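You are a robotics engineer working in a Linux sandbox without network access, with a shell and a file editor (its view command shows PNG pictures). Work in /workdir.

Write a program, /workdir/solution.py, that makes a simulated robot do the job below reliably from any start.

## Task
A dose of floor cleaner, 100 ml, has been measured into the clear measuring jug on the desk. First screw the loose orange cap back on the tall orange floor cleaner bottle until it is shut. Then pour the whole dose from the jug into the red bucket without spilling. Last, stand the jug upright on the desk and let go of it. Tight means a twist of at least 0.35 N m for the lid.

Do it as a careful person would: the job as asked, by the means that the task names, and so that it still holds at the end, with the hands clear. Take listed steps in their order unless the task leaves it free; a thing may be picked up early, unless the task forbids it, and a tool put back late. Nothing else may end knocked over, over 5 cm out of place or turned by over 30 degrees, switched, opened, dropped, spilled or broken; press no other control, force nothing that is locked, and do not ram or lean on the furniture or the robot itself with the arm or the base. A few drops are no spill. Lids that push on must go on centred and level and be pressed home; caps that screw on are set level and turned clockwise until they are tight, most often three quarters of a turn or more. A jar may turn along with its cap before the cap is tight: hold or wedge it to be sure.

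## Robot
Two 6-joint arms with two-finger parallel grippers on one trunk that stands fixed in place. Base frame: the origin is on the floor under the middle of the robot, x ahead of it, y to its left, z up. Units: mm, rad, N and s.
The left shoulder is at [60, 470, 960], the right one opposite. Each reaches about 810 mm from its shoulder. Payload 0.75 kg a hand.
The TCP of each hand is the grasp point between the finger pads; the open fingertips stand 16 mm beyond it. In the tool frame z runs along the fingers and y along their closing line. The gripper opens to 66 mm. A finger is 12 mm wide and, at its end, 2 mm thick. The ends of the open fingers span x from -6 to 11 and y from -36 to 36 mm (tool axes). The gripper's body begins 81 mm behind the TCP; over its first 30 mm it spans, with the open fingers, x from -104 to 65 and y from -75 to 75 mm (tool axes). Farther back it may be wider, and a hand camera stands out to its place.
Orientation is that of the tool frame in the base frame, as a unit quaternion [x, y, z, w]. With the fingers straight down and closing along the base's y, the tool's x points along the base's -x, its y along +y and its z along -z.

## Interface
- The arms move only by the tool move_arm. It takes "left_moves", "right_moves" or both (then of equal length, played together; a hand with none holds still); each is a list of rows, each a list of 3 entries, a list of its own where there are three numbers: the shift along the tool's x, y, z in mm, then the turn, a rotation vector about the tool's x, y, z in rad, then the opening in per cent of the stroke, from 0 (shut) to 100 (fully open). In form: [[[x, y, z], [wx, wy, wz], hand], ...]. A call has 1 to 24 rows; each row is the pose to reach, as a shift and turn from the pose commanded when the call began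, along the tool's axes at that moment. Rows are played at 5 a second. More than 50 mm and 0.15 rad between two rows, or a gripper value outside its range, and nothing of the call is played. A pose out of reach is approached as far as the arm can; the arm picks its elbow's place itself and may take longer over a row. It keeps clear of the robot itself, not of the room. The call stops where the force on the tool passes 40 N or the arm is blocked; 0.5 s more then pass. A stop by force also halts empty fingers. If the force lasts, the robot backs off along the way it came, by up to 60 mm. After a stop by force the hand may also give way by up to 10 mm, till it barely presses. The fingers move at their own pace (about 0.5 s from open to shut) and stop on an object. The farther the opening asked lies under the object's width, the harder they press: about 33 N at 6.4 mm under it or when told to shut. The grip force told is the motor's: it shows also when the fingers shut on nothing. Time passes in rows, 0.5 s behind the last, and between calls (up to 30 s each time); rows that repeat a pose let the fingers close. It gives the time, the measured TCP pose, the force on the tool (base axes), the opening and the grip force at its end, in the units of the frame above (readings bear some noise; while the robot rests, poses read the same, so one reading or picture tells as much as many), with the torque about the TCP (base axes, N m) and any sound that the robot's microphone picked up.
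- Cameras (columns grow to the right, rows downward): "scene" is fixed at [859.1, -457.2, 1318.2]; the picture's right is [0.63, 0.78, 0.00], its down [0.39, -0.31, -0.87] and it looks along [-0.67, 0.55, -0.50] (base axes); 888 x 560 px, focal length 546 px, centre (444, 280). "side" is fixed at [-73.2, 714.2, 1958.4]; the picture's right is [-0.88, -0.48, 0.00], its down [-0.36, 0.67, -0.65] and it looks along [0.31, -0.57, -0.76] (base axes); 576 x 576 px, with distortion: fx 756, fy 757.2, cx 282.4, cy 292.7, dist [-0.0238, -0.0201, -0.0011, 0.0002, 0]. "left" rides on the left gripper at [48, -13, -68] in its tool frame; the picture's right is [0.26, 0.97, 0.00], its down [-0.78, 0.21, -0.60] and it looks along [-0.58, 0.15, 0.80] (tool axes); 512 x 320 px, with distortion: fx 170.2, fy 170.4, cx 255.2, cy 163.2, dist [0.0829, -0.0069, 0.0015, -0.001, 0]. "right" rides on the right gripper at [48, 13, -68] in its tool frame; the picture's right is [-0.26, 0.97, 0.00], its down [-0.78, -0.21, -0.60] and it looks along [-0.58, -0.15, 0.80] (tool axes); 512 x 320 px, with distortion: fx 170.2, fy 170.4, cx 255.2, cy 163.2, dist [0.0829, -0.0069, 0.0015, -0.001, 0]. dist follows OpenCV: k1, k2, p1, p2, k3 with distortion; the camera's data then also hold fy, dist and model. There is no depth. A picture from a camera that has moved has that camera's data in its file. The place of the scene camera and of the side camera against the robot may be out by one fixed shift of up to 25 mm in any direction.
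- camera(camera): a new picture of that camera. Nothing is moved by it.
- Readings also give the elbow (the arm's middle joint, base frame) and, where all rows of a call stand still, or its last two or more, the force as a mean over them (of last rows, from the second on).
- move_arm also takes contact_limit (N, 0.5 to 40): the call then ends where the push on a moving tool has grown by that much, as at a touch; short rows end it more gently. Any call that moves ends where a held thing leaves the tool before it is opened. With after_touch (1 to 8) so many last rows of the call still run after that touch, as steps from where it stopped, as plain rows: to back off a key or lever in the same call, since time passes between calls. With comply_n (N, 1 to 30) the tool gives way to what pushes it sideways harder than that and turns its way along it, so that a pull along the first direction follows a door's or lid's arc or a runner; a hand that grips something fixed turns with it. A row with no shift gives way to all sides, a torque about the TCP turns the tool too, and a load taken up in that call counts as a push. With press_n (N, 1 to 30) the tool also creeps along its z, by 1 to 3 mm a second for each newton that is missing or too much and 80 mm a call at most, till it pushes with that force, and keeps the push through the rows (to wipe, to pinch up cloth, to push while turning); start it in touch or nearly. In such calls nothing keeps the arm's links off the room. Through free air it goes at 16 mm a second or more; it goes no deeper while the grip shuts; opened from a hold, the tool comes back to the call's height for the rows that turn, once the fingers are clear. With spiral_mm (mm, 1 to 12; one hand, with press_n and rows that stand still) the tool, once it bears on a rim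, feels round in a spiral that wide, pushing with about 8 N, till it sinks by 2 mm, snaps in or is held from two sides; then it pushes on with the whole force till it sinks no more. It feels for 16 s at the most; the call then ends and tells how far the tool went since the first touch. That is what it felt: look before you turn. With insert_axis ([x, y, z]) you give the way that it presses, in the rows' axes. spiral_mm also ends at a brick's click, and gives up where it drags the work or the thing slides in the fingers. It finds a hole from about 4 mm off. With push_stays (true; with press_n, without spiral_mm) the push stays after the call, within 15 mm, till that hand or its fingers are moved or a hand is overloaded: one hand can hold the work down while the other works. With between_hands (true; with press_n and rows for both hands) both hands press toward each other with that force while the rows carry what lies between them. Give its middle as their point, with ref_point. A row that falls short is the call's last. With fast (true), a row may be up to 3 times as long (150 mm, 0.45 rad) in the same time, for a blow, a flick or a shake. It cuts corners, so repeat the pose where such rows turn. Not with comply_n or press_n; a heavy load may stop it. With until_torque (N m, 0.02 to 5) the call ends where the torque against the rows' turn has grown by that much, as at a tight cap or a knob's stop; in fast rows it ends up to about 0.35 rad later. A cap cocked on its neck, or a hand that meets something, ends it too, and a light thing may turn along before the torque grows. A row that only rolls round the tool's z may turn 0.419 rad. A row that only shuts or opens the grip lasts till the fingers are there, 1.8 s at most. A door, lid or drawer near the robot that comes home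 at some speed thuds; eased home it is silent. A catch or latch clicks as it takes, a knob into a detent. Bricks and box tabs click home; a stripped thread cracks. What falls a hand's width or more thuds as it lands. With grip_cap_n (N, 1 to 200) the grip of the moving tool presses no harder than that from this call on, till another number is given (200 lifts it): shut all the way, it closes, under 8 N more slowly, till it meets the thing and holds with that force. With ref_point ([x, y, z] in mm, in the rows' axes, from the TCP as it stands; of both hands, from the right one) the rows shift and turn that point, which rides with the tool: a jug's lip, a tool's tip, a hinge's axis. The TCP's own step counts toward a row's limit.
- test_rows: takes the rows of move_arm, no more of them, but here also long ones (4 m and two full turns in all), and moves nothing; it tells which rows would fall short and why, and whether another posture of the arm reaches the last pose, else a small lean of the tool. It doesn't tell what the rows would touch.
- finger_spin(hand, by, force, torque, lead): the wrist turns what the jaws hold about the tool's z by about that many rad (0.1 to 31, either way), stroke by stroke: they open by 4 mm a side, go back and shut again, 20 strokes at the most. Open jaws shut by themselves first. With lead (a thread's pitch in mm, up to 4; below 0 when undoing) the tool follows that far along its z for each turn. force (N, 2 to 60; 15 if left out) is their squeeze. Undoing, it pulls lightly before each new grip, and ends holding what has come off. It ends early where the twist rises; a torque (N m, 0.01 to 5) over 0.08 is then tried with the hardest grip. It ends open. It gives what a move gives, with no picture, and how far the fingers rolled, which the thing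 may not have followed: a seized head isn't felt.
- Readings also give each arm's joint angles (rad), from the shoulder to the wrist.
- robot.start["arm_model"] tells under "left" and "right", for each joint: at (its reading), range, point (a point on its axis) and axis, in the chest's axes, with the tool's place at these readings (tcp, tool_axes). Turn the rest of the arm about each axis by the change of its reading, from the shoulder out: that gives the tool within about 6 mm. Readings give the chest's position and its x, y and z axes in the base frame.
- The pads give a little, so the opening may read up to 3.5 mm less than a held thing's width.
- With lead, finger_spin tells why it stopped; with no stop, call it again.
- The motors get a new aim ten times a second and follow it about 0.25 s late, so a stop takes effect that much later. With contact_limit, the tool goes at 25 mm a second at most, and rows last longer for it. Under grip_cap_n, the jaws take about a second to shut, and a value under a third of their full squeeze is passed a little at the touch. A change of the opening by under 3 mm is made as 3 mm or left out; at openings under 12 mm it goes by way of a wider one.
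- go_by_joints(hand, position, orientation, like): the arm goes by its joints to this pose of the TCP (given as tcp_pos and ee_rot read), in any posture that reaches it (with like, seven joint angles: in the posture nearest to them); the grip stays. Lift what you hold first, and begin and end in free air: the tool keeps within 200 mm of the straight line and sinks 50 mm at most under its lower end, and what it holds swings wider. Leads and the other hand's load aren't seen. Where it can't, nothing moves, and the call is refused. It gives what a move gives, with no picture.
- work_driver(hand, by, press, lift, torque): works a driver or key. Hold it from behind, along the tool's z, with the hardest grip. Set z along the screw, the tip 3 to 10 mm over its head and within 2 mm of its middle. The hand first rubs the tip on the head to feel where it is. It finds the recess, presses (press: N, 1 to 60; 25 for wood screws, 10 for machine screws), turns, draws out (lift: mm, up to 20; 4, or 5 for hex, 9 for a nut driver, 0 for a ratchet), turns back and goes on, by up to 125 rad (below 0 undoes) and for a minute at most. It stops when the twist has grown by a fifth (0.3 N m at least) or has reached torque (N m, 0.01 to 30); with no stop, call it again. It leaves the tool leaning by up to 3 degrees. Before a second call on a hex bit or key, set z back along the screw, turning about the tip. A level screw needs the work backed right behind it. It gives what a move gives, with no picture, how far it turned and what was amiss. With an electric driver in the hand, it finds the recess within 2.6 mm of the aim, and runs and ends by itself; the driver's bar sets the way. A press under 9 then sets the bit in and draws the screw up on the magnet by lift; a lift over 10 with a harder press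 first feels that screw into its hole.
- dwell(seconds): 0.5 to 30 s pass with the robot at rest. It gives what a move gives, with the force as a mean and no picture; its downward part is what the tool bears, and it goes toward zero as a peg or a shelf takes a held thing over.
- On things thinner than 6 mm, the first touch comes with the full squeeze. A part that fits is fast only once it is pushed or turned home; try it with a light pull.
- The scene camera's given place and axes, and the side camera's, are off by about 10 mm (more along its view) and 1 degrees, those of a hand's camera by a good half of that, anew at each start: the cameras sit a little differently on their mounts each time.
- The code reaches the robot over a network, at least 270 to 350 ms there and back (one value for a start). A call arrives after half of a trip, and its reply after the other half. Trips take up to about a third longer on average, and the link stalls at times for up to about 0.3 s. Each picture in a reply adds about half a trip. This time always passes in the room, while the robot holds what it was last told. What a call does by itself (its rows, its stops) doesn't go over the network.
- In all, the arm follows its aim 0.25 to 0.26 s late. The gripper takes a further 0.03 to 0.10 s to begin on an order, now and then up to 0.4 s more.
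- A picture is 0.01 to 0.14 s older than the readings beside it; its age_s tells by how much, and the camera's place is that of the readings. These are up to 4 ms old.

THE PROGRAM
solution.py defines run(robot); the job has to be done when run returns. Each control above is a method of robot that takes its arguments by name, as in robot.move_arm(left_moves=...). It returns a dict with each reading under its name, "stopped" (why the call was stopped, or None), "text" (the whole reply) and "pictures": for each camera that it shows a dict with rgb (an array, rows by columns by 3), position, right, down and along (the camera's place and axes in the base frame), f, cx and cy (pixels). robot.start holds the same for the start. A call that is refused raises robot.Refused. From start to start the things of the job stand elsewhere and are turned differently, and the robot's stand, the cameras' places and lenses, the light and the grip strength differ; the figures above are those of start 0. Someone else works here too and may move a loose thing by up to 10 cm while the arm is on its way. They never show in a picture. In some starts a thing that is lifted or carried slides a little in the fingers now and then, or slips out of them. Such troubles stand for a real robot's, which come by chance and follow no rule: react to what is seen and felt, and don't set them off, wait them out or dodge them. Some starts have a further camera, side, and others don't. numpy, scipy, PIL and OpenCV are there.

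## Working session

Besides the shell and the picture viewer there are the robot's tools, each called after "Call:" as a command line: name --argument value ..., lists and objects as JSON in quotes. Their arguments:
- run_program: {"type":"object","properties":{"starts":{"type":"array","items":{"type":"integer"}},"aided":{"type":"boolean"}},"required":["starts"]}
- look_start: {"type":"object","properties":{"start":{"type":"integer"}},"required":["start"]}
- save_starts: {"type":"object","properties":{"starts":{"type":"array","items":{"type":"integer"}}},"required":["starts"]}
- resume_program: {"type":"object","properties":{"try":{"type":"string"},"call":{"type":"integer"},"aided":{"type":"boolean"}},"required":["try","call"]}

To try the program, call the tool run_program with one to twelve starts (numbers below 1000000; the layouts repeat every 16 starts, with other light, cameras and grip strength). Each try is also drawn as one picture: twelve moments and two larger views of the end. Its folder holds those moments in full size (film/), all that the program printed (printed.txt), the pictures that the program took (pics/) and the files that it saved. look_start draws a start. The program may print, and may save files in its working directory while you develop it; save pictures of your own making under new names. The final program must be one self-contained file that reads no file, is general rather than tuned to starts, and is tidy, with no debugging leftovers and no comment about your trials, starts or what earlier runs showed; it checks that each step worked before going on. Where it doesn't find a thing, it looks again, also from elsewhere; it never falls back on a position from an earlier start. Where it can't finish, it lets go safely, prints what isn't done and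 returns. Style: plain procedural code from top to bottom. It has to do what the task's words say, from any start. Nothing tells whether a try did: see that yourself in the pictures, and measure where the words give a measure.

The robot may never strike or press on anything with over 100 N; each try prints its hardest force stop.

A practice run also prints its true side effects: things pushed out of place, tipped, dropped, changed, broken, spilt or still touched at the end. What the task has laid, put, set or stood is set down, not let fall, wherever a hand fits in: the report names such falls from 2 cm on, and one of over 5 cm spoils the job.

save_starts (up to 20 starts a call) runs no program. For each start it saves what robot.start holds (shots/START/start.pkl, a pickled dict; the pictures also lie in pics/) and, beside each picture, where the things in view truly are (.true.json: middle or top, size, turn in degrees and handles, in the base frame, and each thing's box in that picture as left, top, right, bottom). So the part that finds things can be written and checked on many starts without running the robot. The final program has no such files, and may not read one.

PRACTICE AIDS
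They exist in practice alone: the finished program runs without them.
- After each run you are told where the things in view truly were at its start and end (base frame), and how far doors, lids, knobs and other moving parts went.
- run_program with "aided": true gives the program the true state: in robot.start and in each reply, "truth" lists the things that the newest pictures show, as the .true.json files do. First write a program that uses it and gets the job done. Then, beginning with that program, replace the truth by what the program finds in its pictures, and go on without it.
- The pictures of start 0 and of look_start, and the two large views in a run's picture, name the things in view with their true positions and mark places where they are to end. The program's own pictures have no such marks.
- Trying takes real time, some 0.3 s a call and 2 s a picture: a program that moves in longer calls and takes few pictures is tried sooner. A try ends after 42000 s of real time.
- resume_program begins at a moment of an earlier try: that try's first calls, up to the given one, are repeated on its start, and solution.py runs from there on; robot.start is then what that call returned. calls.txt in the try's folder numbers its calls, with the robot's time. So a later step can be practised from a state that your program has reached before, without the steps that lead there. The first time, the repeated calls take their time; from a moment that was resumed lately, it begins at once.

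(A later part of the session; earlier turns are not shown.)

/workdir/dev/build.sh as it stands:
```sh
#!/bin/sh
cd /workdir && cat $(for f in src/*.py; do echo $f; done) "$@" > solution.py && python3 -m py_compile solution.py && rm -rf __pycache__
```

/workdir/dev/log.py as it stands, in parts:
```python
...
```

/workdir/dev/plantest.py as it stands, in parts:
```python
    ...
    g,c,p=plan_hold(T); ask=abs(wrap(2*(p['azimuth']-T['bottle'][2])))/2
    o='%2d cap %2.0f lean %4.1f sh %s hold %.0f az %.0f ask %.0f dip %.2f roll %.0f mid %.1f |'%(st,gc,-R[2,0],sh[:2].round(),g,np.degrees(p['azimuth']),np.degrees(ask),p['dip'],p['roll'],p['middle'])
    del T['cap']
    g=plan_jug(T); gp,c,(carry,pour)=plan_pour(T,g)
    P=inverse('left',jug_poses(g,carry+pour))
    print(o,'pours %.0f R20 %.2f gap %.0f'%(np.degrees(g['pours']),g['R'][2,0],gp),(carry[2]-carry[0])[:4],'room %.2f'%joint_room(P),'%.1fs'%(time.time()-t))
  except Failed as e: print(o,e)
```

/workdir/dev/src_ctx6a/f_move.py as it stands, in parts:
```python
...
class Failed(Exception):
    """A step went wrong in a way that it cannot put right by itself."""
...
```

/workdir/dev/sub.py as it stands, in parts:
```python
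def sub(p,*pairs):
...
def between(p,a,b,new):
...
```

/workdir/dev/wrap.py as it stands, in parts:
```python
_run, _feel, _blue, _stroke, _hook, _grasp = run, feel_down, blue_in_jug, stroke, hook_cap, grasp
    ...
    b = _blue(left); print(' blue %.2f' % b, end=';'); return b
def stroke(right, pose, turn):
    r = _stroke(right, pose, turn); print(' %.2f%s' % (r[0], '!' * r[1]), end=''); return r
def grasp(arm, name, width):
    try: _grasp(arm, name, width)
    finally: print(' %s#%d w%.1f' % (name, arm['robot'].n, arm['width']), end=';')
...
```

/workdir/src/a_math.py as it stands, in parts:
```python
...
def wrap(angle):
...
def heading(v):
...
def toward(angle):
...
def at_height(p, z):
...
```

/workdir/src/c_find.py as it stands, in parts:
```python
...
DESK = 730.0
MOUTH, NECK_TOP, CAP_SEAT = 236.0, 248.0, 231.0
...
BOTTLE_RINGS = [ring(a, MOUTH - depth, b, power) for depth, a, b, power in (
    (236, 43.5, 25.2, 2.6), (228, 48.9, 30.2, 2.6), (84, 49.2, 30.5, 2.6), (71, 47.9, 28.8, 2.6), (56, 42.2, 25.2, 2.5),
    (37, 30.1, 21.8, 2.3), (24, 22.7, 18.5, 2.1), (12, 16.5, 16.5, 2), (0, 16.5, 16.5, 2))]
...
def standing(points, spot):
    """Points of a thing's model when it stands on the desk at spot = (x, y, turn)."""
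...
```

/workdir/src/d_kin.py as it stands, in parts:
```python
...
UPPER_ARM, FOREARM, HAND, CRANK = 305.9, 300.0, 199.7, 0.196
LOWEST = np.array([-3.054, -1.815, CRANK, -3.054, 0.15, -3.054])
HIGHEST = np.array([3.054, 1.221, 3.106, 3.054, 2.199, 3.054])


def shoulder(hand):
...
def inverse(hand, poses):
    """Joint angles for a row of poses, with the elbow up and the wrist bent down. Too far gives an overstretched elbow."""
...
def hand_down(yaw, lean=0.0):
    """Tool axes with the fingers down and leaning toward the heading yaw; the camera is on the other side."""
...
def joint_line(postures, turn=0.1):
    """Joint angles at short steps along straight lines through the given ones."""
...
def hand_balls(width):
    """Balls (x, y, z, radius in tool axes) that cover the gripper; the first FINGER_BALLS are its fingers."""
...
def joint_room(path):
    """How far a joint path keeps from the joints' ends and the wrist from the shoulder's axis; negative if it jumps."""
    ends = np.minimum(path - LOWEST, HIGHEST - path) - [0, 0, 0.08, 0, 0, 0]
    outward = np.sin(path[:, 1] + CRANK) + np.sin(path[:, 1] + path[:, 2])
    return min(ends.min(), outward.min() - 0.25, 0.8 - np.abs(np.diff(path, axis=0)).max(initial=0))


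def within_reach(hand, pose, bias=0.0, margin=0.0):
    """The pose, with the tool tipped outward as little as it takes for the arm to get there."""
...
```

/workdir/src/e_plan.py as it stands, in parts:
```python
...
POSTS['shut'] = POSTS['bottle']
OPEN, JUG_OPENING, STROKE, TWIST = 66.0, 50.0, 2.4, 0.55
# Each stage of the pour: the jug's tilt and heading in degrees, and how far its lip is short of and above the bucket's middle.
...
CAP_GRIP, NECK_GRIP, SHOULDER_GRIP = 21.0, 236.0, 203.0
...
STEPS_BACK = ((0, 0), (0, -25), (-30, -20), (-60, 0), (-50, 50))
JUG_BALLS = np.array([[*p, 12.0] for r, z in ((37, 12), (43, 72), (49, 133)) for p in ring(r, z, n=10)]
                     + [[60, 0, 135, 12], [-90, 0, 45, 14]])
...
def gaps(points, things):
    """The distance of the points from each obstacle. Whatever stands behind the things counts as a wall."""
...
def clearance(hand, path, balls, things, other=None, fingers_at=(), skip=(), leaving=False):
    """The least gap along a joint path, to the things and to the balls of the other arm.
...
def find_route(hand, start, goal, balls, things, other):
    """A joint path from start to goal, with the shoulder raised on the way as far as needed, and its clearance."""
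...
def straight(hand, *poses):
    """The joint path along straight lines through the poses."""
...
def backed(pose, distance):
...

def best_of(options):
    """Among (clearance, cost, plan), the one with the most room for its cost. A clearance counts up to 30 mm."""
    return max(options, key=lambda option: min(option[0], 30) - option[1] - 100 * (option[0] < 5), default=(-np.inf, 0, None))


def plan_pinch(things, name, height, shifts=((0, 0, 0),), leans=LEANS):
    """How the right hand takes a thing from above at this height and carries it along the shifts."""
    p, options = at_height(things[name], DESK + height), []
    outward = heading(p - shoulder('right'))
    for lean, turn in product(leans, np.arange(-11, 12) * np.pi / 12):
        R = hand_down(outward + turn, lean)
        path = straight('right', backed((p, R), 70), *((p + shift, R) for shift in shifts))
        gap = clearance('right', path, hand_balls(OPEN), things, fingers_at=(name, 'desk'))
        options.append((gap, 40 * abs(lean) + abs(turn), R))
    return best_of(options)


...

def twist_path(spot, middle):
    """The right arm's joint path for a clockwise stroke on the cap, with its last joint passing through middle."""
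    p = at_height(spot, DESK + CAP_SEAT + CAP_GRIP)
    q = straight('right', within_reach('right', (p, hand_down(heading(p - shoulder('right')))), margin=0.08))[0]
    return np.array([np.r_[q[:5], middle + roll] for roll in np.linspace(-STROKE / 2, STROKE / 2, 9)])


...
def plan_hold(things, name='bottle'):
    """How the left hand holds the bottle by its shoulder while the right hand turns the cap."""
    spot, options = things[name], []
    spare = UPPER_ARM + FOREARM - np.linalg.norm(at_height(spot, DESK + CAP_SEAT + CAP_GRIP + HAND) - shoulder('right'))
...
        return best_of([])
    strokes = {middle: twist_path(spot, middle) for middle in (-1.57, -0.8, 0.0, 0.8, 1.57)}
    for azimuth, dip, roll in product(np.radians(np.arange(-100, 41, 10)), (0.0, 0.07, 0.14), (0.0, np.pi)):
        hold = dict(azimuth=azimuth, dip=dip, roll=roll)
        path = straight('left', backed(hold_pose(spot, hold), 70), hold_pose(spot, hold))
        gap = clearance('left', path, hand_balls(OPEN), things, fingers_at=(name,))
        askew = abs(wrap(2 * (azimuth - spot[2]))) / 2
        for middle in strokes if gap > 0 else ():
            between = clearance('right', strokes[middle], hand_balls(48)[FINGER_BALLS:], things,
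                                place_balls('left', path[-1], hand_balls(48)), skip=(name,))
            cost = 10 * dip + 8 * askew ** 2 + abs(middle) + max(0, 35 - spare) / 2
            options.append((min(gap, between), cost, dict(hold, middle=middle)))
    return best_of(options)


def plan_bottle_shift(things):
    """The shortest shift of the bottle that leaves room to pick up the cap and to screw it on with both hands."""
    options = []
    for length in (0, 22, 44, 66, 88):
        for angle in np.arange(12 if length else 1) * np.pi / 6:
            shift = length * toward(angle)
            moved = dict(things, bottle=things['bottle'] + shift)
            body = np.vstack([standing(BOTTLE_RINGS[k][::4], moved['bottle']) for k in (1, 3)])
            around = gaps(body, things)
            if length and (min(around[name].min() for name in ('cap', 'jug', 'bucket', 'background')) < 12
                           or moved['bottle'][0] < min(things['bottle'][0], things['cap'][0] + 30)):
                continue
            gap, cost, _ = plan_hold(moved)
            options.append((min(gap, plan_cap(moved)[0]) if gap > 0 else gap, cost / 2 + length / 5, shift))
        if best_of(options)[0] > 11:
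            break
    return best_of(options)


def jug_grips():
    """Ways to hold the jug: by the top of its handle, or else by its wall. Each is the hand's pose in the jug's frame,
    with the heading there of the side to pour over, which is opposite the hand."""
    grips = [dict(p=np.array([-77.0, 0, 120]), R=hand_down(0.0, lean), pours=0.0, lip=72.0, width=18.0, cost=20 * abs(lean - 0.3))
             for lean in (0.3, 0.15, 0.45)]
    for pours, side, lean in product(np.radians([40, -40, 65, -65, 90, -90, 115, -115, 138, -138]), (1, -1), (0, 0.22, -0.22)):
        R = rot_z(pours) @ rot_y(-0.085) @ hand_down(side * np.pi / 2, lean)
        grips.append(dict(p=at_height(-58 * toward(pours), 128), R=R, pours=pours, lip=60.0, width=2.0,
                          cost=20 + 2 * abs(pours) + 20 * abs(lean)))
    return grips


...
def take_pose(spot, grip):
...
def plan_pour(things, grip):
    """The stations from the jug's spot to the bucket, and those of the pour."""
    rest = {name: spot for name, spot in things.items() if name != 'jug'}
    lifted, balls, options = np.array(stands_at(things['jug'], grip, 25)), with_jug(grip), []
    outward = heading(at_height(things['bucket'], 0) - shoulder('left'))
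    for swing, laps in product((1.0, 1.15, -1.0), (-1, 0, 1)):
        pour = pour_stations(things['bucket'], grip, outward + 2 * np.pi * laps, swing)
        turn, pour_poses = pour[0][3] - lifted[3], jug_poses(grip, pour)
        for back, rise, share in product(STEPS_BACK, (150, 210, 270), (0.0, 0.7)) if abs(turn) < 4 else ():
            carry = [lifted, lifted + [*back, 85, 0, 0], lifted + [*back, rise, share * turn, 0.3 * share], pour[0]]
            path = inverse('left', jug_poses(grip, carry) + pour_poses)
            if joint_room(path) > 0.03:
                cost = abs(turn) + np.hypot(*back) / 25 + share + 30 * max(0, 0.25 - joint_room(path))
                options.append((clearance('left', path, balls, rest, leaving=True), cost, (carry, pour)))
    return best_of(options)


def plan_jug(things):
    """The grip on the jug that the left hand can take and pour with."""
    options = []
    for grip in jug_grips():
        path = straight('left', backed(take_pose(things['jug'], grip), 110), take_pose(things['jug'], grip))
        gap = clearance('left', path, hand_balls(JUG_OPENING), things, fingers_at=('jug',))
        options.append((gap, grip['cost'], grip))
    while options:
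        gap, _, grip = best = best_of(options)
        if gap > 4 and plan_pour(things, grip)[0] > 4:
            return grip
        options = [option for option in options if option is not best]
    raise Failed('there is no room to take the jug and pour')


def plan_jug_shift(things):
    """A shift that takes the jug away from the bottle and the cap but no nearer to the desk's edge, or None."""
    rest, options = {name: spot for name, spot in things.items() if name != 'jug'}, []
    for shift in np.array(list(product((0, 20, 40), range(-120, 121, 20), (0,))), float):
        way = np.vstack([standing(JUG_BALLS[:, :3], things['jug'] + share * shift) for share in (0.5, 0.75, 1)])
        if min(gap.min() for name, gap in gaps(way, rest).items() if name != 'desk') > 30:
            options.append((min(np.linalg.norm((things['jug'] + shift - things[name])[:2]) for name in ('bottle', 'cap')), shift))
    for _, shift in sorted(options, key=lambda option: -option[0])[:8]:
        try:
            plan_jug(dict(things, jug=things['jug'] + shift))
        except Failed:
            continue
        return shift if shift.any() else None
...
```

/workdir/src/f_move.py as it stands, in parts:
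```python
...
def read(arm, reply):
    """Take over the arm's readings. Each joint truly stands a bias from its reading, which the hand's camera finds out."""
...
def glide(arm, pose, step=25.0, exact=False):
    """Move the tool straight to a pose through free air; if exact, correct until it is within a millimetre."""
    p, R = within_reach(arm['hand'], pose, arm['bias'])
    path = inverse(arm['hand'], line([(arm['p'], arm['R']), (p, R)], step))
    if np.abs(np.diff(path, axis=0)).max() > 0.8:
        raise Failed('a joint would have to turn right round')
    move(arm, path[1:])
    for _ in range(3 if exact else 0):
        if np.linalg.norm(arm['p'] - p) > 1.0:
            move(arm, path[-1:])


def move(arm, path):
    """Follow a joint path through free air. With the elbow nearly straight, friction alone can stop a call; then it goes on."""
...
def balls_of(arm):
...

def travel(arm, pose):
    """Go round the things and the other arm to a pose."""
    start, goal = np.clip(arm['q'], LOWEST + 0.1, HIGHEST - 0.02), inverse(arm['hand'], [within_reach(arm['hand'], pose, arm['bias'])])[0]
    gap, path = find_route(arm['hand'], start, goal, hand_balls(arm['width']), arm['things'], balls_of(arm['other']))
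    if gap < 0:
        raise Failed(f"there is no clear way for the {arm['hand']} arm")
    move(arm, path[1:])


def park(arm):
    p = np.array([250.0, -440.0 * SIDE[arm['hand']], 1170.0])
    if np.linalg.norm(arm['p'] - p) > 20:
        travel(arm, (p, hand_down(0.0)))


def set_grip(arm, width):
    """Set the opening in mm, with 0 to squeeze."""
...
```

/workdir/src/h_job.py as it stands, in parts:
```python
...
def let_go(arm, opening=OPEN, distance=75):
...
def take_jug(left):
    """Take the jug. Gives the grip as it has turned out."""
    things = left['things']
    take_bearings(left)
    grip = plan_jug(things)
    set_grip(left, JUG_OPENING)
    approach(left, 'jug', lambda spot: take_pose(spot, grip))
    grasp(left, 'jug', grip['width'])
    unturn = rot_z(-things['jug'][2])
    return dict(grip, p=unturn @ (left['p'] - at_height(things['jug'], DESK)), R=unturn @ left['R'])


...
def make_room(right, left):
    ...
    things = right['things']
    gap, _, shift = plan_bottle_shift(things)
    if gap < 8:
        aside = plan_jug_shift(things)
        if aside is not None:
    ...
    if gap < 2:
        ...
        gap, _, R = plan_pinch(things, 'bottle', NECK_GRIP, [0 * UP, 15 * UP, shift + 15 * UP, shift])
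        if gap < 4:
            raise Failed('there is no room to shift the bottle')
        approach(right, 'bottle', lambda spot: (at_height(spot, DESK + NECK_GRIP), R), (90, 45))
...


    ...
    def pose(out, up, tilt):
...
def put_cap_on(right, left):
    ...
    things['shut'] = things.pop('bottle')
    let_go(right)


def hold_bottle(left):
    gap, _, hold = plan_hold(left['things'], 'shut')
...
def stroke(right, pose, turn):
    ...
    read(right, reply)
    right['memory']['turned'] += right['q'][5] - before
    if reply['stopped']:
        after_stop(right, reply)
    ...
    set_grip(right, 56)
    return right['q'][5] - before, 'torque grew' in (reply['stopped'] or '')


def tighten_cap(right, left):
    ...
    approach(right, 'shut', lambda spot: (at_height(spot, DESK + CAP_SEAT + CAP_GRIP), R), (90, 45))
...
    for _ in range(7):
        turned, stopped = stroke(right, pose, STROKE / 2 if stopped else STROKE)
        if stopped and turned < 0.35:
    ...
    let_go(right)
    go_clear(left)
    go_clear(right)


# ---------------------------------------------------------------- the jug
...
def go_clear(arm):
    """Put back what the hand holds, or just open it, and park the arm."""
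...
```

```bash
cd /workdir && cat > /tmp/ed.py <<'E'
exec(open('/workdir/dev/sub.py').read())
sub('src/d_kin.py',"np.minimum(path - LOWEST, HIGHEST - path) - [0, 0, 0.08, 0, 0, 0]","np.minimum(path - LOWEST - BENT, HIGHEST - path)",
 "HIGHEST = np.array([3.054, 1.221, 3.106, 3.054, 2.199, 3.054])\n","HIGHEST = np.array([3.054, 1.221, 3.106, 3.054, 2.199, 3.054])\nBENT = np.array([0, 0, 0.35, 0, 0, 0])  # a straighter elbow cannot be steered finely\n")
between('src/f_move.py','def travel','def park','''def travel(arm, pose):
    """Go round the things and the other arm to a pose."""
    goal = inverse(arm['hand'], [within_reach(arm['hand'], pose, arm['bias'])])[0]
    ends = np.clip([arm['q'], goal], LOWEST + BENT + 0.06, HIGHEST - 0.06)
    gap, path = find_route(arm['hand'], *ends, hand_balls(arm['width']), arm['things'], balls_of(arm['other']))
    if gap < 0:
        raise Failed(f"there is no clear way for the {arm['hand']} arm")
    move(arm, np.vstack([path[1:-1], goal]))


''')
sub('src/f_move.py',"""    for _ in range(3 if exact else 0):
        if np.linalg.norm(arm['p'] - p) > 1.0:
            move(arm, path[-1:])
""","""    for allowed in (1.0, 1.3, 1.8, 3.0, 4.0, 4.0) * exact:
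        if np.linalg.norm(arm['p'] - p) > allowed:
            move(arm, path[-1:])
""","if exact, correct until it is within a millimetre.","if exact, correct until it is there.")
P='src/e_plan.py'
sub(P,"hand_down(heading(p - shoulder('right')))), margin=0.08))[0]","hand_down(heading(p - shoulder('right')))), margin=0.07))[0]",
"""    spare = UPPER_ARM + FOREARM - np.linalg.norm(at_height(spot, DESK + CAP_SEAT + CAP_GRIP + HAND) - shoulder('right'))
    if spare < (8 if name == 'bottle' else -14):
        return best_of([])
""","""    if spare_reach(spot) < -14:
        return best_of([])
""","+ abs(middle) + max(0, 35 - spare) / 2","+ abs(middle)",
"def twist_path","""def spare_reach(spot):
    \"\"\"How much farther the right arm could stretch when it holds the cap on a bottle at this spot.\"\"\"
    return UPPER_ARM + FOREARM - np.linalg.norm(at_height(spot, DESK + CAP_SEAT + CAP_GRIP + HAND) - shoulder('right'))


def twist_path""",
"""product(STEPS_BACK, (150, 210, 270), (0.0, 0.7)) if abs(turn) < 4 else ():
            carry = [lifted, lifted + [*back, 85, 0, 0], lifted + [*back, rise, share * turn, 0.3 * share], pour[0]]
""","""product(STEPS_BACK, (150, 210, 270), (0.0, 0.7)) if abs(turn) < 4.2 else ():
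            carry = [lifted, lifted + [*back, 85, 0, 0], lifted + [*back, rise, share * turn, 0.3 * share],
                     np.add(pour[0], [0, 0, max(0, rise - 220), 0, 0]), pour[0]]
""")
between(P,'def plan_bottle_shift','def jug_grips','''def plan_bottle_shift(things):
    """The shortest shift of the bottle that leaves room to pick up the cap, to screw it on with both hands and to take the jug."""
    options = []
    for length, enough in ((0, 8), (15, 14), (30, 12), (45, 6), (65, 4), (85, 4)):
        for angle in np.linspace(0, 2 * np.pi, min(length // 2 + 1, 24), endpoint=False):
            shift = length * toward(angle)
            moved = dict(things, bottle=things['bottle'] + shift)
            around = gaps(np.vstack([standing(BOTTLE_RINGS[k][::4], moved['bottle']) for k in (1, 3)]), things)
            if length and (min(around[name].min() for name in ('cap', 'jug', 'bucket', 'background')) < 12
                           or moved['bottle'][0] < min(things['bottle'][0], things['cap'][0] + 30)):
                continue
            room = spare_reach(moved['bottle']) - 2
            for plan in (plan_hold, plan_cap, plan_jug):
                room = min(room, plan(moved)[0]) if room > 0 else room
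            options.append((room, length / 5, shift))
        if best_of(options)[0] > enough:
            break
    return best_of(options)


''')
between(P,'def plan_jug(things)',None,'''def plan_jug(things):
    """The grip on the jug that the left hand can take and pour with, once the cap is on the bottle."""
    things, options = {name: spot for name, spot in things.items() if name != 'cap'}, []
    for grip in jug_grips():
        path = straight('left', backed(take_pose(things['jug'], grip), 110), take_pose(things['jug'], grip))
        options.append((clearance('left', path, hand_balls(grip['width'] + 32), things, fingers_at=('jug',)), grip['cost'], grip))
    for gap, cost, grip in sorted(options, key=merit, reverse=True):
        gap = min(gap, plan_pour(things, grip)[0]) if gap > 4 else gap
        if gap > 4:
            return gap, cost, grip
    return best_of([])


def plan_jug_shift(things):
    """A shift that takes the jug away from the bottle and the cap but no nearer to the desk's edge, or None."""
    rest, options = {name: spot for name, spot in things.items() if name != 'jug'}, []
    for shift in np.array(list(product((0, 20, 40), range(-120, 121, 20), (0,))), float):
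        way = np.vstack([standing(JUG_BALLS[:, :3], things['jug'] + share * shift) for share in (0.5, 0.75, 1)])
        if min(gap.min() for name, gap in gaps(way, rest).items() if name != 'desk') > 30:
            options.append((min(np.linalg.norm((things['jug'] + shift - things[name])[:2]) for name in ('bottle', 'cap')), shift))
    for _, shift in sorted(options, key=itemgetter(0), reverse=True)[:8]:
        if plan_jug(dict(things, jug=things['jug'] + shift))[0] > 4:
            return shift if shift.any() else None
    return None


''')
between(P,'def best_of','def plan_pinch','''def merit(option):
    """The worth of an option (clearance, cost, plan). A clearance counts up to 30 mm."""
    return min(option[0], 30) - option[1] - 100 * (option[0] < 5)


def best_of(options):
    return max(options, key=merit, default=(-np.inf, 0, None))


''')
sub(P,"OPEN, JUG_OPENING, STROKE, TWIST = 66.0, 50.0, 2.4, 0.55","OPEN, STROKE, TWIST = 66.0, 2.4, 0.55")
H='src/h_job.py'
sub(H,"""    grip = plan_jug(things)
    set_grip(left, JUG_OPENING)
""","""    gap, _, grip = plan_jug(things)
    if gap < 0:
        raise Failed('there is no room to take the jug and pour')
    set_grip(left, grip['width'] + 32)
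""","    if gap < 8:\n        aside","    if gap < 4:\n        aside",
"""                go_clear(left)
                go_clear(right)""","""                go_clear(right)
                go_clear(left)""",
"""    let_go(right)
    go_clear(left)
    go_clear(right)
""","""    go_clear(right)
    go_clear(left)
""",
'''def stroke(right, pose, turn):
    """Take the cap at this pose, turn it clockwise and let go. Gives how far it went and whether the twist stopped it."""
    glide(right, pose, exact=True)
''','''def stroke(right, turn):
    """Take the cap, turn it clockwise, let go and turn the hand back. Gives how far it went and whether the twist stopped it."""
''',
"""    right['memory']['turned'] += right['q'][5] - before
""","""    turned = right['q'][5] - before
    right['memory']['turned'] += turned
""",
"""    return right['q'][5] - before, 'torque""","""    move(right, joint_line([right['q'], np.r_[right['q'][:5], before]], 0.12)[1:])
    return turned, 'torque""",
"""    pose, stopped = (at_height(things['shut'], DESK + CAP_SEAT + CAP_GRIP), R), False
""","""    glide(right, (at_height(things['shut'], DESK + CAP_SEAT + CAP_GRIP), R), exact=True)
    stopped = False
""","stroke(right, pose, STROKE","stroke(right, STROKE")
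sub('dev/wrap.py',"def stroke(right, pose, turn):\n    r = _stroke(right, pose, turn)","def stroke(right, turn):\n    r = _stroke(right, turn)")
sub('dev/plantest.py',"g=plan_jug(T);","gj,_,g=plan_jug(T);","'pours %.0f R20 %.2f gap %.0f'%(np.degrees(g['pours']),g['R'][2,0],gp)","'pours %.0f R20 %.2f gap %.0f %.0f'%(np.degrees(g['pours']),g['R'][2,0],gj,gp)","'%2d cap %2.0f lean","'%2d room %.0f cap %2.0f lean","%(st,gc,","%(st,g0,gc,")
E
python3 /tmp/ed.py; python3 dev/plantest.py
```

```text
 0 room 16 cap 35 lean  0.0 sh [0. 0.] hold 16 az -20 ask 31 dip 0.00 roll 3 mid 0.0 | pours 0 R20 -0.43 gap 25 25 [-30. -20. 150.   0.] room 0.25 0.8s
 1 room 16 cap 24 lean -0.2 sh [0. 0.] hold 16 az -10 ask 8 dip 0.07 roll 0 mid 0.0 | pours 0 R20 -0.43 gap 24 24 [-60.   0. 150.   0.] room 0.33 1.0s
 2 room 10 cap 16 lean -0.4 sh [ -3. -45.] hold 24 az -10 ask 10 dip 0.07 roll 3 mid 0.0 | pours -115 R20 -0.22 gap 20 25 [-60.   0. 150.   0.] room 0.26 5.2s
 3 room 24 cap 35 lean  0.2 sh [0. 0.] hold 24 az -30 ask 13 dip 0.07 roll 3 mid 0.0 | pours 0 R20 -0.43 gap 25 25 [-30. -20. 210.   0.] room 0.28 0.9s
 4 room 16 cap 26 lean -0.4 sh [-21. -21.] hold 24 az -40 ask 12 dip 0.07 roll 3 mid 0.0 | pours 0 R20 -0.43 gap 25 25 [  0. -25. 210.   0.] room 0.30 3.3sTraceback (most recent call last):
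  File "/workdir/dev/plantest.py", line 11, in <module>
    gj,_,g=plan_jug(T); gp,c,(carry,pour)=plan_pour(T,g)
                                          ~~~~~~~~~^^^^^
  File "/workdir/src/e_plan.py", line 233, in plan_pour
    lifted, balls, options = np.array(stands_at(things['jug'], grip, 25)), with_jug(grip), []
                                      ~~~~~~~~~^^^^^^^^^^^^^^^^^^^^^^^^^
  File "/workdir/src/e_plan.py", line 213, in stands_at
    return [spot[0], spot[1], DESK + height, wrap(spot[2] + grip['pours']), 0.0]
                                                            ~~~~^^^^^^^^^
TypeError: 'NoneType' object is not subscriptable
```

```bash
cd /workdir && cat > /tmp/ed.py <<'E'
exec(open('/workdir/dev/sub.py').read())
sub('src/d_kin.py',"[0, 0, 0.35, 0, 0, 0]","[0, 0, 0.3, 0, 0, 0]")
sub('src/e_plan.py',"(1, -1), (0, 0.22, -0.22))","(1, -1), (0, 0.2, -0.2, 0.36, -0.36))")
E
python3 /tmp/ed.py; python3 dev/plantest.py | cut -c1-170
```

```text
 0 room 16 cap 35 lean  0.0 sh [0. 0.] hold 16 az -20 ask 31 dip 0.00 roll 3 mid 0.0 | pours 0 R20 -0.43 gap 25 25 [  0. -25. 150.   0.] room 0.27 0.9s
 1 room 16 cap 24 lean -0.2 sh [0. 0.] hold 16 az -10 ask 8 dip 0.07 roll 0 mid 0.0 | pours 0 R20 -0.43 gap 24 24 [-60.   0. 150.   0.] room 0.33 1.1s
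 2 room 10 cap 16 lean -0.4 sh [ -3. -45.] hold 24 az -10 ask 10 dip 0.07 roll 3 mid 0.0 | pours -115 R20 -0.20 gap 21 25 [-30.   -20.   150.    -0.23] room 0.25 6.2s
 3 room 24 cap 35 lean  0.2 sh [0. 0.] hold 24 az -30 ask 13 dip 0.07 roll 3 mid 0.0 | pours 0 R20 -0.43 gap 25 25 [-30. -20. 210.   0.] room 0.33 1.0s
 4 room 16 cap 26 lean -0.4 sh [-21. -21.] hold 24 az -40 ask 12 dip 0.07 roll 3 mid 0.0 | pours 0 R20 -0.43 gap 25 25 [  0. -25. 210.   0.] room 0.30 3.6s
 5 room 11 cap 29 lean  0.2 sh [0. 0.] hold 24 az -30 ask 4 dip 0.00 roll 3 mid 0.0 | pours -115 R20 -0.35 gap 11 11 [-60.    0.  210.   -0.2] room 0.25 1.1s
 6 room 19 cap 30 lean  0.2 sh [0. 0.] hold 19 az -20 ask 27 dip 0.00 roll 3 mid 0.0 | pours 0 R20 -0.43 gap 25 25 [  0. -25. 210.   0.] room 0.31 0.9s
 7 room 13 cap 35 lean  0.2 sh [0. 0.] hold 24 az -10 ask 19 dip 0.07 roll 3 mid 0.0 | pours -90 R20 -0.20 gap 19 25 [-60.     0.   150.    -0.64] room 0.40 1.2s
 8 room 21 cap 30 lean  0.2 sh [0. 0.] hold 24 az 0 ask 69 dip 0.07 roll 3 mid 0.0 | pours 0 R20 -0.43 gap 25 25 [  0. -25. 150.   0.] room 0.36 1.1s
 9 room 12 cap 12 lean  0.0 sh [30.  0.] hold 16 az -40 ask 72 dip 0.07 roll 0 mid 0.0 | pours 0 R20 -0.43 gap 24 24 [  0.   0. 210.   0.] room 0.14 5.7s
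10 room 25 cap 34 lean  0.2 sh [0. 0.] hold 25 az -20 ask 81 dip 0.00 roll 0 mid 0.0 | pours 0 R20 -0.43 gap 25 25 [  0. -25. 210.   0.] room 0.34 1.0s
11 room 20 cap 28 lean  0.2 sh [-21. -21.] hold 20 az -20 ask 63 dip 0.00 roll 0 mid 0.0 | pours -115 R20 -0.20 gap 21 25 [-60.     0.   150.    -0.31] room 0.30 10.0s
12 room 18 cap 41 lean  0.2 sh [-28. -11.] hold 18 az -50 ask 67 dip 0.07 roll 0 mid 1.6 | pours 0 R20 -0.43 gap 25 25 [-30. -20. 210.   0.] room 0.23 2.5s
13 room 11 cap 11 lean  0.0 sh [0. 0.] hold 16 az -30 ask 69 dip 0.00 roll 0 mid 0.0 | pours 0 R20 -0.43 gap 20 20 [  0. -25. 210.   0.] room 0.06 1.0s
14 room 16 cap 32 lean  0.2 sh [-11. -11.] hold 24 az -20 ask 21 dip 0.07 roll 3 mid 0.0 | pours 0 R20 -0.43 gap 25 25 [  0. -25. 150.   0.] room 0.37 3.8s
15 room 19 cap 19 lean -0.2 sh [15.  0.] hold 24 az -20 ask 76 dip 0.00 roll 0 mid 0.0 | pours 0 R20 -0.43 gap 25 25 [  0. -25. 210.   0.] room 0.34 4.1s
```

```bash
cd /workdir && dev/build.sh dev/log.py dev/wrap.py
```

```text
(no output)
```

Call:
run_program --starts '[2,6,7,8,9,11]' --aided true

```text
start 2: the program ran to its end; ended at 803 s after 432 calls; force stops 5, the hardest at 40 N; side effects: none; picture: runs/034_start2/film.png
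truly, at the start (base frame, mm): cleaner bottle middle [465.0, -48.0, 854.0], turned 180.0 degrees; measuring jug middle [429.0, 66.0, 802.0], turned 4.0 degrees; bucket middle [450.0, 290.0, 862.0], turned -90.0 degrees; office desk top [450.0, 130.0, 730.0], turned -90.0 degrees; bucket handle middle [326.0, 290.0, 968.0], turned to 93.0 degrees (shut 93.0, open -93.0); keyboard mail key middle [478.0, -476.0, 746.0], slid to -0.0 (shut 0.0, open 2.0)
truly, at the end (base frame, mm): cleaner bottle middle [453.0, -75.0, 854.0], turned 168.0 degrees; measuring jug middle [429.0, 65.0, 802.0], turned 5.0 degrees; bucket middle [450.0, 290.0, 862.0], turned -90.0 degrees; office desk top [450.0, 130.0, 730.0], turned -90.0 degrees; bucket handle middle [326.0, 290.0, 968.0], turned to 93.0 degrees (shut 93.0, open -93.0)
truly, parts that move: bucket handle turns from 93 (shut) to -93 (open) degrees: 93 at the start, 93 to 93 on the way, 93 at the end; keyboard mail key slides from 0 (shut) to 2 (open) mm: -0 at the start, -0 to -0 on the way, -0 at the end; printer scan key slides from 0 (shut) to 2 (open) mm: -0 at the start, -0 to -0 on the way, -0 at the end; printer copy key slides from 0 (shut) to 2 (open) mm: -0 at the start, -0 to -0 on the way, -0 at the end; keyboard space key slides from 0 (shut) to 2 (open) mm: -0 at the start, -0 to -0 on the way, -0 at the end; printer power key slides from 0 (shut) to 2 (open) mm: -0 at the start, -0 to -0 on the way, -0 at the end; keyboard z key slides from 0 (shut) to 2 (open) mm: -0 at the start, -0 to -0 on the way, -0 at the end; ink hatch turns from 0 (shut) to 95 (open) degrees: -0 at the start, -0 to -0 on the way, -0 at the end
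 bottle#23 w32.8; !26 the force on the tool ; !27 the force on the tool ; !30 the force on the tool ; !31 the force on the tool ; f9; cap#64 w38.5; f17 u18 s-1 z996 t26; f15 u4 s-2 z990 t1; f15 u-5 s-2 z990 t1; f15 u9 s-2 z990 t1; hook False #104
Trouble in putting the cap on: the cap does not go over the neck.
 f9; bottle#143 w32.8; f9; cap#185 w38.2; f-no-0 u26 s6 z991 t25; hook False #209
Trouble in putting the cap on: the cap does not go over the neck.
 f9; cap#250 w37.8; f4 u26 s4 z985 t25; f12 u2 s2 z976 t1; hook True #295
 !343 the force on the tool ; 0.63 2.39 1.76! 0.07! jug#392 w3.1; blue 0.81; blue 0.43; f8;The cap is tight, the dose is in the bucket and the jug stands on the desk.

start 6: the program crashed; ended at 149 s after 75 calls; force stops 3, the hardest at 40 N; side effects: floor cleaner/cap is still touched; picture: runs/034_start6/film.png
truly, at the start (base frame, mm): cleaner bottle middle [424.0, -141.0, 854.0], turned -47.0 degrees; measuring jug middle [302.0, -101.0, 802.0], turned -180.0 degrees; bucket middle [372.0, 221.0, 862.0], turned 180.0 degrees; office desk top [350.0, 30.0, 730.0], turned -90.0 degrees; bucket handle middle [373.0, 345.0, 968.0], turned to 93.0 degrees (shut 93.0, open -93.0); keyboard save key middle [385.0, -472.0, 746.0], slid to -0.0 (shut 0.0, open 2.0); keyboard print key middle [381.0, -524.0, 746.0], slid to -0.0 (shut 0.0, open 2.0); keyboard space key middle [388.0, -420.0, 746.0], slid to -0.0 (shut 0.0, open 2.0); keyboard v key middle [411.0, -470.0, 746.0], slid to -0.0 (shut 0.0, open 2.0); keyboard b key middle [410.0, -489.0, 746.0], slid to -0.0 (shut 0.0, open 2.0); keyboard c key middle [412.0, -451.0, 746.0], slid to -0.0 (shut 0.0, open 2.0); keyboard n key middle [408.0, -508.0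, 746.0], slid to -0.0 (shut 0.0, open 2.0); keyboard x key middle [414.0, -432.0, 746.0], slid to -0.0 (shut 0.0, open 2.0); keyboard m key middle [407.0, -527.0, 746.0], slid to -0.0 (shut 0.0, open 2.0); keyboard z key middle [415.0, -413.0, 746.0], slid to -0.0 (shut 0.0, open 2.0); keyboard g key middle [429.0, -486.0, 746.0], slid to -0.0 (shut 0.0, open 2.0)
truly, at the end (base frame, mm): cleaner bottle middle [456.0, -87.0, 854.0], turned -47.0 degrees; measuring jug middle [302.0, -101.0, 802.0], turned -180.0 degrees; bucket middle [372.0, 221.0, 862.0], turned 180.0 degrees; lid middle [442.0, -74.0, 993.0], turned -168.0 degrees; printer copy key middle [557.0, -76.0, 922.0], slid to -0.0 (shut 0.0, open 2.0); printer power key middle [557.0, -40.0, 922.0], slid to -0.0 (shut 0.0, open 2.0); printer scan key middle [557.0, -112.0, 922.0], slid to -0.0 (shut 0.0, open 2.0); ink hatch middle [646.0, -85.0, 936.0], turned to -0.0 degrees (shut 0.0, open 95.0); bucket handle middle [373.0, 345.0, 968.0], turned to 93.0 degrees (shut 93.0, open -93.0); printer output flap middle [536.0, 85.0, 814.0], turned to 0.0 degrees (shut 0.0, open 90.0); water bill middle [692.0, 154.0, 936.0], its own corners [[587.0, 6.0, 936.0], [797.0, 5.0, 936.0], [797.0, 302.0, 936.0], [587.0, 302.0, 936.0]], 100% lying open; scanner lid middle [692.0, 154.0, 929.0], turned to -0.0 degrees (shut 0.0, open 80.0); shopping note middle [784.0, -99.0, 961.0], its own corners [[719.0, -15.0, 928.0], [719.0, -183.0, 994.0], [849.0, -182.0, 994.0], [849.0, -15.0, 927.0]], 95% lying open; all-in-one printer middle [704.0, 85.0, 882.0], turned -90.0 degrees; paper cassette middle [670.0, 85.0, 744.0], slid to 0.0 (shut 0.0, open 280.0); pen middle [750.0, -244.0, 807.0], turned -90.0 degrees
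truly, parts that move: bucket handle turns from 93 (shut) to -93 (open) degrees: 93 at the start, 93 to 93 on the way, 93 at the end; keyboard save key slides from 0 (shut) to 2 (open) mm: -0 at the start, -0 to -0 on the way, -0 at the end; keyboard print key slides from 0 (shut) to 2 (open) mm: -0 at the start, -0 to -0 on the way, -0 at the end; keyboard space key slides from 0 (shut) to 2 (open) mm: -0 at the start, -0 to -0 on the way, -0 at the end; keyboard v key slides from 0 (shut) to 2 (open) mm: -0 at the start, -0 to -0 on the way, -0 at the end; keyboard b key slides from 0 (shut) to 2 (open) mm: -0 at the start, -0 to -0 on the way, -0 at the end; keyboard c key slides from 0 (shut) to 2 (open) mm: -0 at the start, -0 to -0 on the way, -0 at the end; keyboard n key slides from 0 (shut) to 2 (open) mm: -0 at the start, -0 to -0 on the way, -0 at the end
 bottle#21 w33.4; !26 the force on the tool ; !28 the force on the tool ; !32 the force on the tool ; f8; cap#56 w38.5;Traceback (most recent call last):
  File "<frozen runpy>", line 203, in _run_module_as_main
  File "<frozen runpy>", line 88, in _run_code
  File "solution.py", line 1424, in run
    def run(robot): _run(Log(robot))
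                    ~~~~^^^^^^^^^^^^
  File "solution.py", line 1377, in run
    step(right, left)
    ~~~~^^^^^^^^^^^^^
  File "solution.py", line 1253, in put_cap_on
    if not hook_cap(right, R, ahead, neck):
           ~~~~~~~~^^^^^^^^^^^^^^^^^^^^^^^
  File "solution.py", line 1408, in hook_cap
    AH[:] = [ahead]; ok = _hook(right, R, ahead, neck); AH.clear(); print(' hook', ok, '#%d' % right['robot'].n); return ok
                          ~~~~~^^^^^^^^^^^^^^^^^^^^^^^
  File "solution.py", line 1224, in hook_cap
    if not feel_down(right, pose(*TOUCHING)[0][2] - 12):
           ~~~~~~~~~^^^^^^^^^^^^^^^^^^^^^^^^^^^^^^^^^^^
  File "solution.py", line 1415, in feel_down
    o += ' u%.0f s%.0f z%.0f t%d' % (d @ AH[0], d @ np.cross(UP, AH[0]), c[2], T['lid']['tilt'])
                                                                               ~~~~~~~~^^^^^^^^
KeyError: 'tilt'

start 7: the program ran to its end; ended at 456 s after 232 calls; force stops 0; side effects: none; picture: runs/034_start7/film.png
truly, at the start (base frame, mm): cleaner bottle middle [442.0, -78.0, 854.0], turned -29.0 degrees; measuring jug middle [379.0, 69.0, 802.0], turned 9.0 degrees; bucket middle [400.0, 290.0, 862.0], turned -90.0 degrees; office desk top [400.0, 130.0, 730.0], turned -90.0 degrees; bucket handle middle [276.0, 290.0, 968.0], turned to 93.0 degrees (shut 93.0, open -93.0); keyboard mail key middle [428.0, -476.0, 746.0], slid to -0.0 (shut 0.0, open 2.0); keyboard print key middle [431.0, -424.0, 746.0], slid to -0.0 (shut 0.0, open 2.0); keyboard enter key middle [453.0, -484.0, 746.0], slid to -0.0 (shut 0.0, open 2.0); keyboard back key middle [455.0, -456.0, 746.0], slid to -0.0 (shut 0.0, open 2.0); keyboard m key middle [457.0, -427.0, 746.0], slid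 to -0.0 (shut 0.0, open 2.0); keyboard save key middle [435.0, -372.0, 746.0], slid to -0.0 (shut 0.0, open 2.0); keyboard n key middle [458.0, -408.0, 746.0], slid to -0.0 (shut 0.0, open 2.0); keyboard l key middle [474.0, -462.0, 746.0], slid to -0.0 (shut 0.0, open 2.0); keyboard k key middle [475.0, -443.0, 746.0], slid to -0.0 (shut 0.0, open 2.0); keyboard b key middle [460.0, -389.0, 746.0], slid to -0.0 (shut 0.0, open 2.0)
truly, at the end (base frame, mm): cleaner bottle middle [455.0, -113.0, 854.0], turned -34.0 degrees; measuring jug middle [375.0, 68.0, 802.0], turned 14.0 degrees; bucket middle [400.0, 290.0, 862.0], turned -90.0 degrees; office desk top [400.0, 130.0, 730.0], turned -90.0 degrees; bucket handle middle [276.0, 290.0, 968.0], turned to 93.0 degrees (shut 93.0, open -93.0)
truly, parts that move: bucket handle turns from 93 (shut) to -93 (open) degrees: 93 at the start, 93 to 93 on the way, 93 at the end; keyboard mail key slides from 0 (shut) to 2 (open) mm: -0 at the start, -0 to -0 on the way, -0 at the end; keyboard print key slides from 0 (shut) to 2 (open) mm: -0 at the start, -0 to -0 on the way, -0 at the end; keyboard enter key slides from 0 (shut) to 2 (open) mm: -0 at the start, -0 to -0 on the way, -0 at the end; keyboard back key slides from 0 (shut) to 2 (open) mm: -0 at the start, -0 to -0 on the way, -0 at the end; keyboard m key slides from 0 (shut) to 2 (open) mm: -0 at the start, -0 to -0 on the way, -0 at the end; keyboard save key slides from 0 (shut) to 2 (open) mm: -0 at the start, -0 to -0 on the way, -0 at the end; keyboard n key slides from 0 (shut) to 2 (open) mm: -0 at the start, -0 to -0 on the way, -0 at the end
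 bottle#22 w33.5; f10; cap#60 w37.8; f16 u17 s5 z986 t26; f8 u1 s1 z973 t1; hook True #100
 2.40 2.35! 0.13! jug#195 w2.5; blue 0.64; blue 0.20; f8;The cap is tight, the dose is in the bucket and the jug stands on the desk.

start 8: the program ran to its end; ended at 455 s after 219 calls; force stops 8, the hardest at 52 N; side effects: spilled 94 ml or g; something was spilt; picture: runs/034_start8/film.png
truly, at the start (base frame, mm): cleaner bottle middle [438.0, -85.0, 854.0], turned -111.0 degrees; measuring jug middle [345.0, 90.0, 802.0], turned 180.0 degrees; bucket middle [396.0, 310.0, 862.0], turned -97.0 degrees; office desk top [400.0, 130.0, 730.0], turned -90.0 degrees; bucket handle middle [273.0, 325.0, 968.0], turned to 93.0 degrees (shut 93.0, open -93.0); keyboard mail key middle [428.0, -476.0, 746.0], slid to -0.0 (shut 0.0, open 2.0); keyboard print key middle [431.0, -424.0, 746.0], slid to -0.0 (shut 0.0, open 2.0); keyboard enter key middle [453.0, -484.0, 746.0], slid to -0.0 (shut 0.0, open 2.0); keyboard back key middle [455.0, -456.0, 746.0], slid to -0.0 (shut 0.0, open 2.0); keyboard m key middle [457.0, -427.0, 746.0], slid to -0.0 (shut 0.0, open 2.0); printer power key middle [607.0, 60.0, 922.0], slid to -0.0 (shut 0.0, open 2.0); keyboard save key middle [435.0, -372.0, 746.0], slid to -0.0 (shut 0.0, open 2.0); keyboard n key middle [458.0, -408.0, 746.0], slid to -0.0 (shut 0.0, open 2.0); keyboard l key middle [474.0, -462.0, 746.0], slid to -0.0 (shut 0.0, open 2.0); keyboard k key middle [475.0, -443.0, 746.0], slid to -0.0 (shut 0.0, open 2.0); keyboard b key middle [460.0, -389.0, 746.0], slid to -0.0 (shut 0.0, open 2.0)
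truly, at the end (base frame, mm): cleaner bottle middle [438.0, -88.0, 854.0], turned -116.0 degrees; measuring jug middle [326.0, 82.0, 802.0], turned -179.0 degrees; bucket middle [396.0, 310.0, 862.0], turned -97.0 degrees; office desk top [400.0, 130.0, 730.0], turned -90.0 degrees; bucket handle middle [273.0, 325.0, 968.0], turned to 93.0 degrees (shut 93.0, open -93.0)
truly, parts that move: bucket handle turns from 93 (shut) to -93 (open) degrees: 93 at the start, 93 to 93 on the way, 93 at the end; keyboard mail key slides from 0 (shut) to 2 (open) mm: -0 at the start, -0 to -0 on the way, -0 at the end; keyboard print key slides from 0 (shut) to 2 (open) mm: -0 at the start, -0 to -0 on the way, -0 at the end; keyboard enter key slides from 0 (shut) to 2 (open) mm: -0 at the start, -0 to -0 on the way, -0 at the end; keyboard back key slides from 0 (shut) to 2 (open) mm: -0 at the start, -0 to -0 on the way, -0 at the end; keyboard m key slides from 0 (shut) to 2 (open) mm: -0 at the start, -0 to -0 on the way, -0 at the end; printer power key slides from 0 (shut) to 2 (open) mm: -0 at the start, -0 to -0 on the way, -0 at the end; keyboard save key slides from 0 (shut) to 2 (open) mm: -0 at the start, -0 to -0 on the way, -0 at the end
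 cap#22 w38.5; f17 u18 s4 z987 t26; f9 u1 s2 z973 t1; hook True #62
 2.39 !117 the force on the tool ; 1.29 1.48! 0.13! jug#164 w17.4; blue 0.79; blue 0.30; !183 the force on the tool ;Trouble in standing the jug on the desk: the left arm was stopped on its way.
 !186 the force on the tool ;The left arm is not clear yet: the left arm was stopped on its way.
 !188 the force on the tool ;The left arm is not clear yet: the left arm was stopped on its way.
 !190 the force on the tool ;The left arm is not clear yet: the left arm was stopped on its way.
 !191 the force on the tool ;Trouble in standing the jug on the desk: the left arm was stopped on its way.
 !195 the force on the tool ;The left arm is not clear yet: the left arm was stopped on its way.
 !198 the force on the tool ;The left arm is not clear yet: the left arm was stopped on its way.
 f-no-1;The cap is tight, the dose is in the bucket and the jug stands on the desk.

start 9: the program ran to its end; ended at 657 s after 343 calls; force stops 2, the hardest at 40 N; side effects: none; picture: runs/034_start9/film.png
truly, at the start (base frame, mm): cleaner bottle middle [351.0, -219.0, 854.0], turned 68.0 degrees; measuring jug middle [302.0, -31.0, 802.0], turned 173.0 degrees; bucket middle [350.0, 190.0, 862.0], turned -90.0 degrees; office desk top [350.0, 30.0, 730.0], turned -90.0 degrees; bucket handle middle [226.0, 190.0, 968.0], turned to 93.0 degrees (shut 93.0, open -93.0); printer scan key middle [557.0, -112.0, 922.0], slid to -0.0 (shut 0.0, open 2.0); printer copy key middle [557.0, -76.0, 922.0], slid to -0.0 (shut 0.0, open 2.0); printer power key middle [557.0, -40.0, 922.0], slid to -0.0 (shut 0.0, open 2.0)
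truly, at the end (base frame, mm): cleaner bottle middle [370.0, -188.0, 854.0], turned 76.0 degrees; measuring jug middle [320.0, -23.0, 802.0], turned 173.0 degrees; bucket middle [350.0, 190.0, 862.0], turned -90.0 degrees; office desk top [350.0, 30.0, 730.0], turned -90.0 degrees; bucket handle middle [226.0, 190.0, 968.0], turned to 93.0 degrees (shut 93.0, open -93.0); lid middle [370.0, -188.0, 971.0], turned 116.0 degrees
truly, parts that move: bucket handle turns from 93 (shut) to -93 (open) degrees: 93 at the start, 93 to 93 on the way, 93 at the end; printer scan key slides from 0 (shut) to 2 (open) mm: -0 at the start, -0 to -0 on the way, -0 at the end; printer copy key slides from 0 (shut) to 2 (open) mm: -0 at the start, -0 to -0 on the way, -0 at the end; printer power key slides from 0 (shut) to 2 (open) mm: -0 at the start, -0 to -0 on the way, -0 at the end; keyboard space key slides from 0 (shut) to 2 (open) mm: -0 at the start, -0 to -0 on the way, -0 at the end; keyboard z key slides from 0 (shut) to 2 (open) mm: -0 at the start, -0 to -0 on the way, -0 at the end; keyboard x key slides from 0 (shut) to 2 (open) mm: -0 at the start, -0 to -0 on the way, -0 at the end; keyboard a key slides from 0 (shut) to 2 (open) mm: -0 at the start, -0 to -0 on the way, -0 at the end
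 bottle#18 w33.9; f8; cap#54 w38.2; f13 u16 s-0 z986 t25; f9 u-1 s-1 z973 t0; hook True #98
 !140 the force on the tool ;Trouble in screwing the cap tight: the right arm was stopped on its way.
 !192 the force on the tool ;Trouble in screwing the cap tight: the right arm was stopped on its way.
 2.08! 0.49! 0.32! jug#299 w19.2; blue 1.00; blue 0.79; f7;The cap is tight, the dose is in the bucket and the jug stands on the desk.

start 11: the program ran to its end; ended at 382 s after 184 calls; force stops 0; side effects: none; picture: runs/034_start11/film.png
truly, at the start (base frame, mm): cleaner bottle middle [459.0, -130.0, 854.0], turned 97.0 degrees; measuring jug middle [351.0, 1.0, 802.0], turned 1.0 degrees; bucket middle [400.0, 240.0, 862.0], turned -90.0 degrees; office desk top [400.0, 80.0, 730.0], turned -90.0 degrees; bucket handle middle [276.0, 240.0, 968.0], turned to 93.0 degrees (shut 93.0, open -93.0); keyboard print key middle [431.0, -474.0, 746.0], slid to -0.0 (shut 0.0, open 2.0); keyboard mail key middle [428.0, -526.0, 746.0], slid to -0.0 (shut 0.0, open 2.0); keyboard save key middle [435.0, -422.0, 746.0], slid to -0.0 (shut 0.0, open 2.0); keyboard m key middle [457.0, -477.0, 746.0], slid to -0.0 (shut 0.0, open 2.0); keyboard n key middle [458.0, -458.0, 746.0], slid to -0.0 (shut 0.0, open 2.0); keyboard back key middle [455.0, -506.0, 746.0], slid to -0.0 (shut 0.0, open 2.0); keyboard b key middle [460.0, -439.0, 746.0], slid to -0.0 (shut 0.0, open 2.0); keyboard enter key middle [453.0, -534.0, 746.0], slid to -0.0 (shut 0.0, open 2.0); keyboard v key middle [461.0, -420.0, 746.0], slid to -0.0 (shut 0.0, open 2.0); keyboard space key middle [438.0, -370.0, 746.0], slid to -0.0 (shut 0.0, open 2.0); keyboard c key middle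 [462.0, -401.0, 746.0], slid to -0.0 (shut 0.0, open 2.0)
truly, at the end (base frame, mm): cleaner bottle middle [461.0, -127.0, 854.0], turned 93.0 degrees; measuring jug middle [344.0, 8.0, 802.0], turned 9.0 degrees; bucket middle [400.0, 240.0, 862.0], turned -90.0 degrees; office desk top [400.0, 80.0, 730.0], turned -90.0 degrees; bucket handle middle [276.0, 240.0, 968.0], turned to 93.0 degrees (shut 93.0, open -93.0); lid middle [461.0, -127.0, 970.0], turned 5.0 degrees
truly, parts that move: bucket handle turns from 93 (shut) to -93 (open) degrees: 93 at the start, 93 to 93 on the way, 93 at the end; keyboard print key slides from 0 (shut) to 2 (open) mm: -0 at the start, -0 to -0 on the way, -0 at the end; keyboard mail key slides from 0 (shut) to 2 (open) mm: -0 at the start, -0 to -0 on the way, -0 at the end; keyboard save key slides from 0 (shut) to 2 (open) mm: -0 at the start, -0 to -0 on the way, -0 at the end; keyboard m key slides from 0 (shut) to 2 (open) mm: -0 at the start, -0 to -0 on the way, -0 at the end; keyboard n key slides from 0 (shut) to 2 (open) mm: -0 at the start, -0 to -0 on the way, -0 at the end; keyboard back key slides from 0 (shut) to 2 (open) mm: -0 at the start, -0 to -0 on the way, -0 at the end; keyboard b key slides from 0 (shut) to 2 (open) mm: -0 at the start, -0 to -0 on the way, -0 at the end
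 cap#22 w38.5; f18 u17 s2 z988 t26; f7 u1 s1 z973 t1; hook True #59
 2.40 2.24! 0.06! jug#150 w2.6; blue 0.67; blue 0.33; f20;The cap is tight, the dose is in the bucket and the jug stands on the desk.
```

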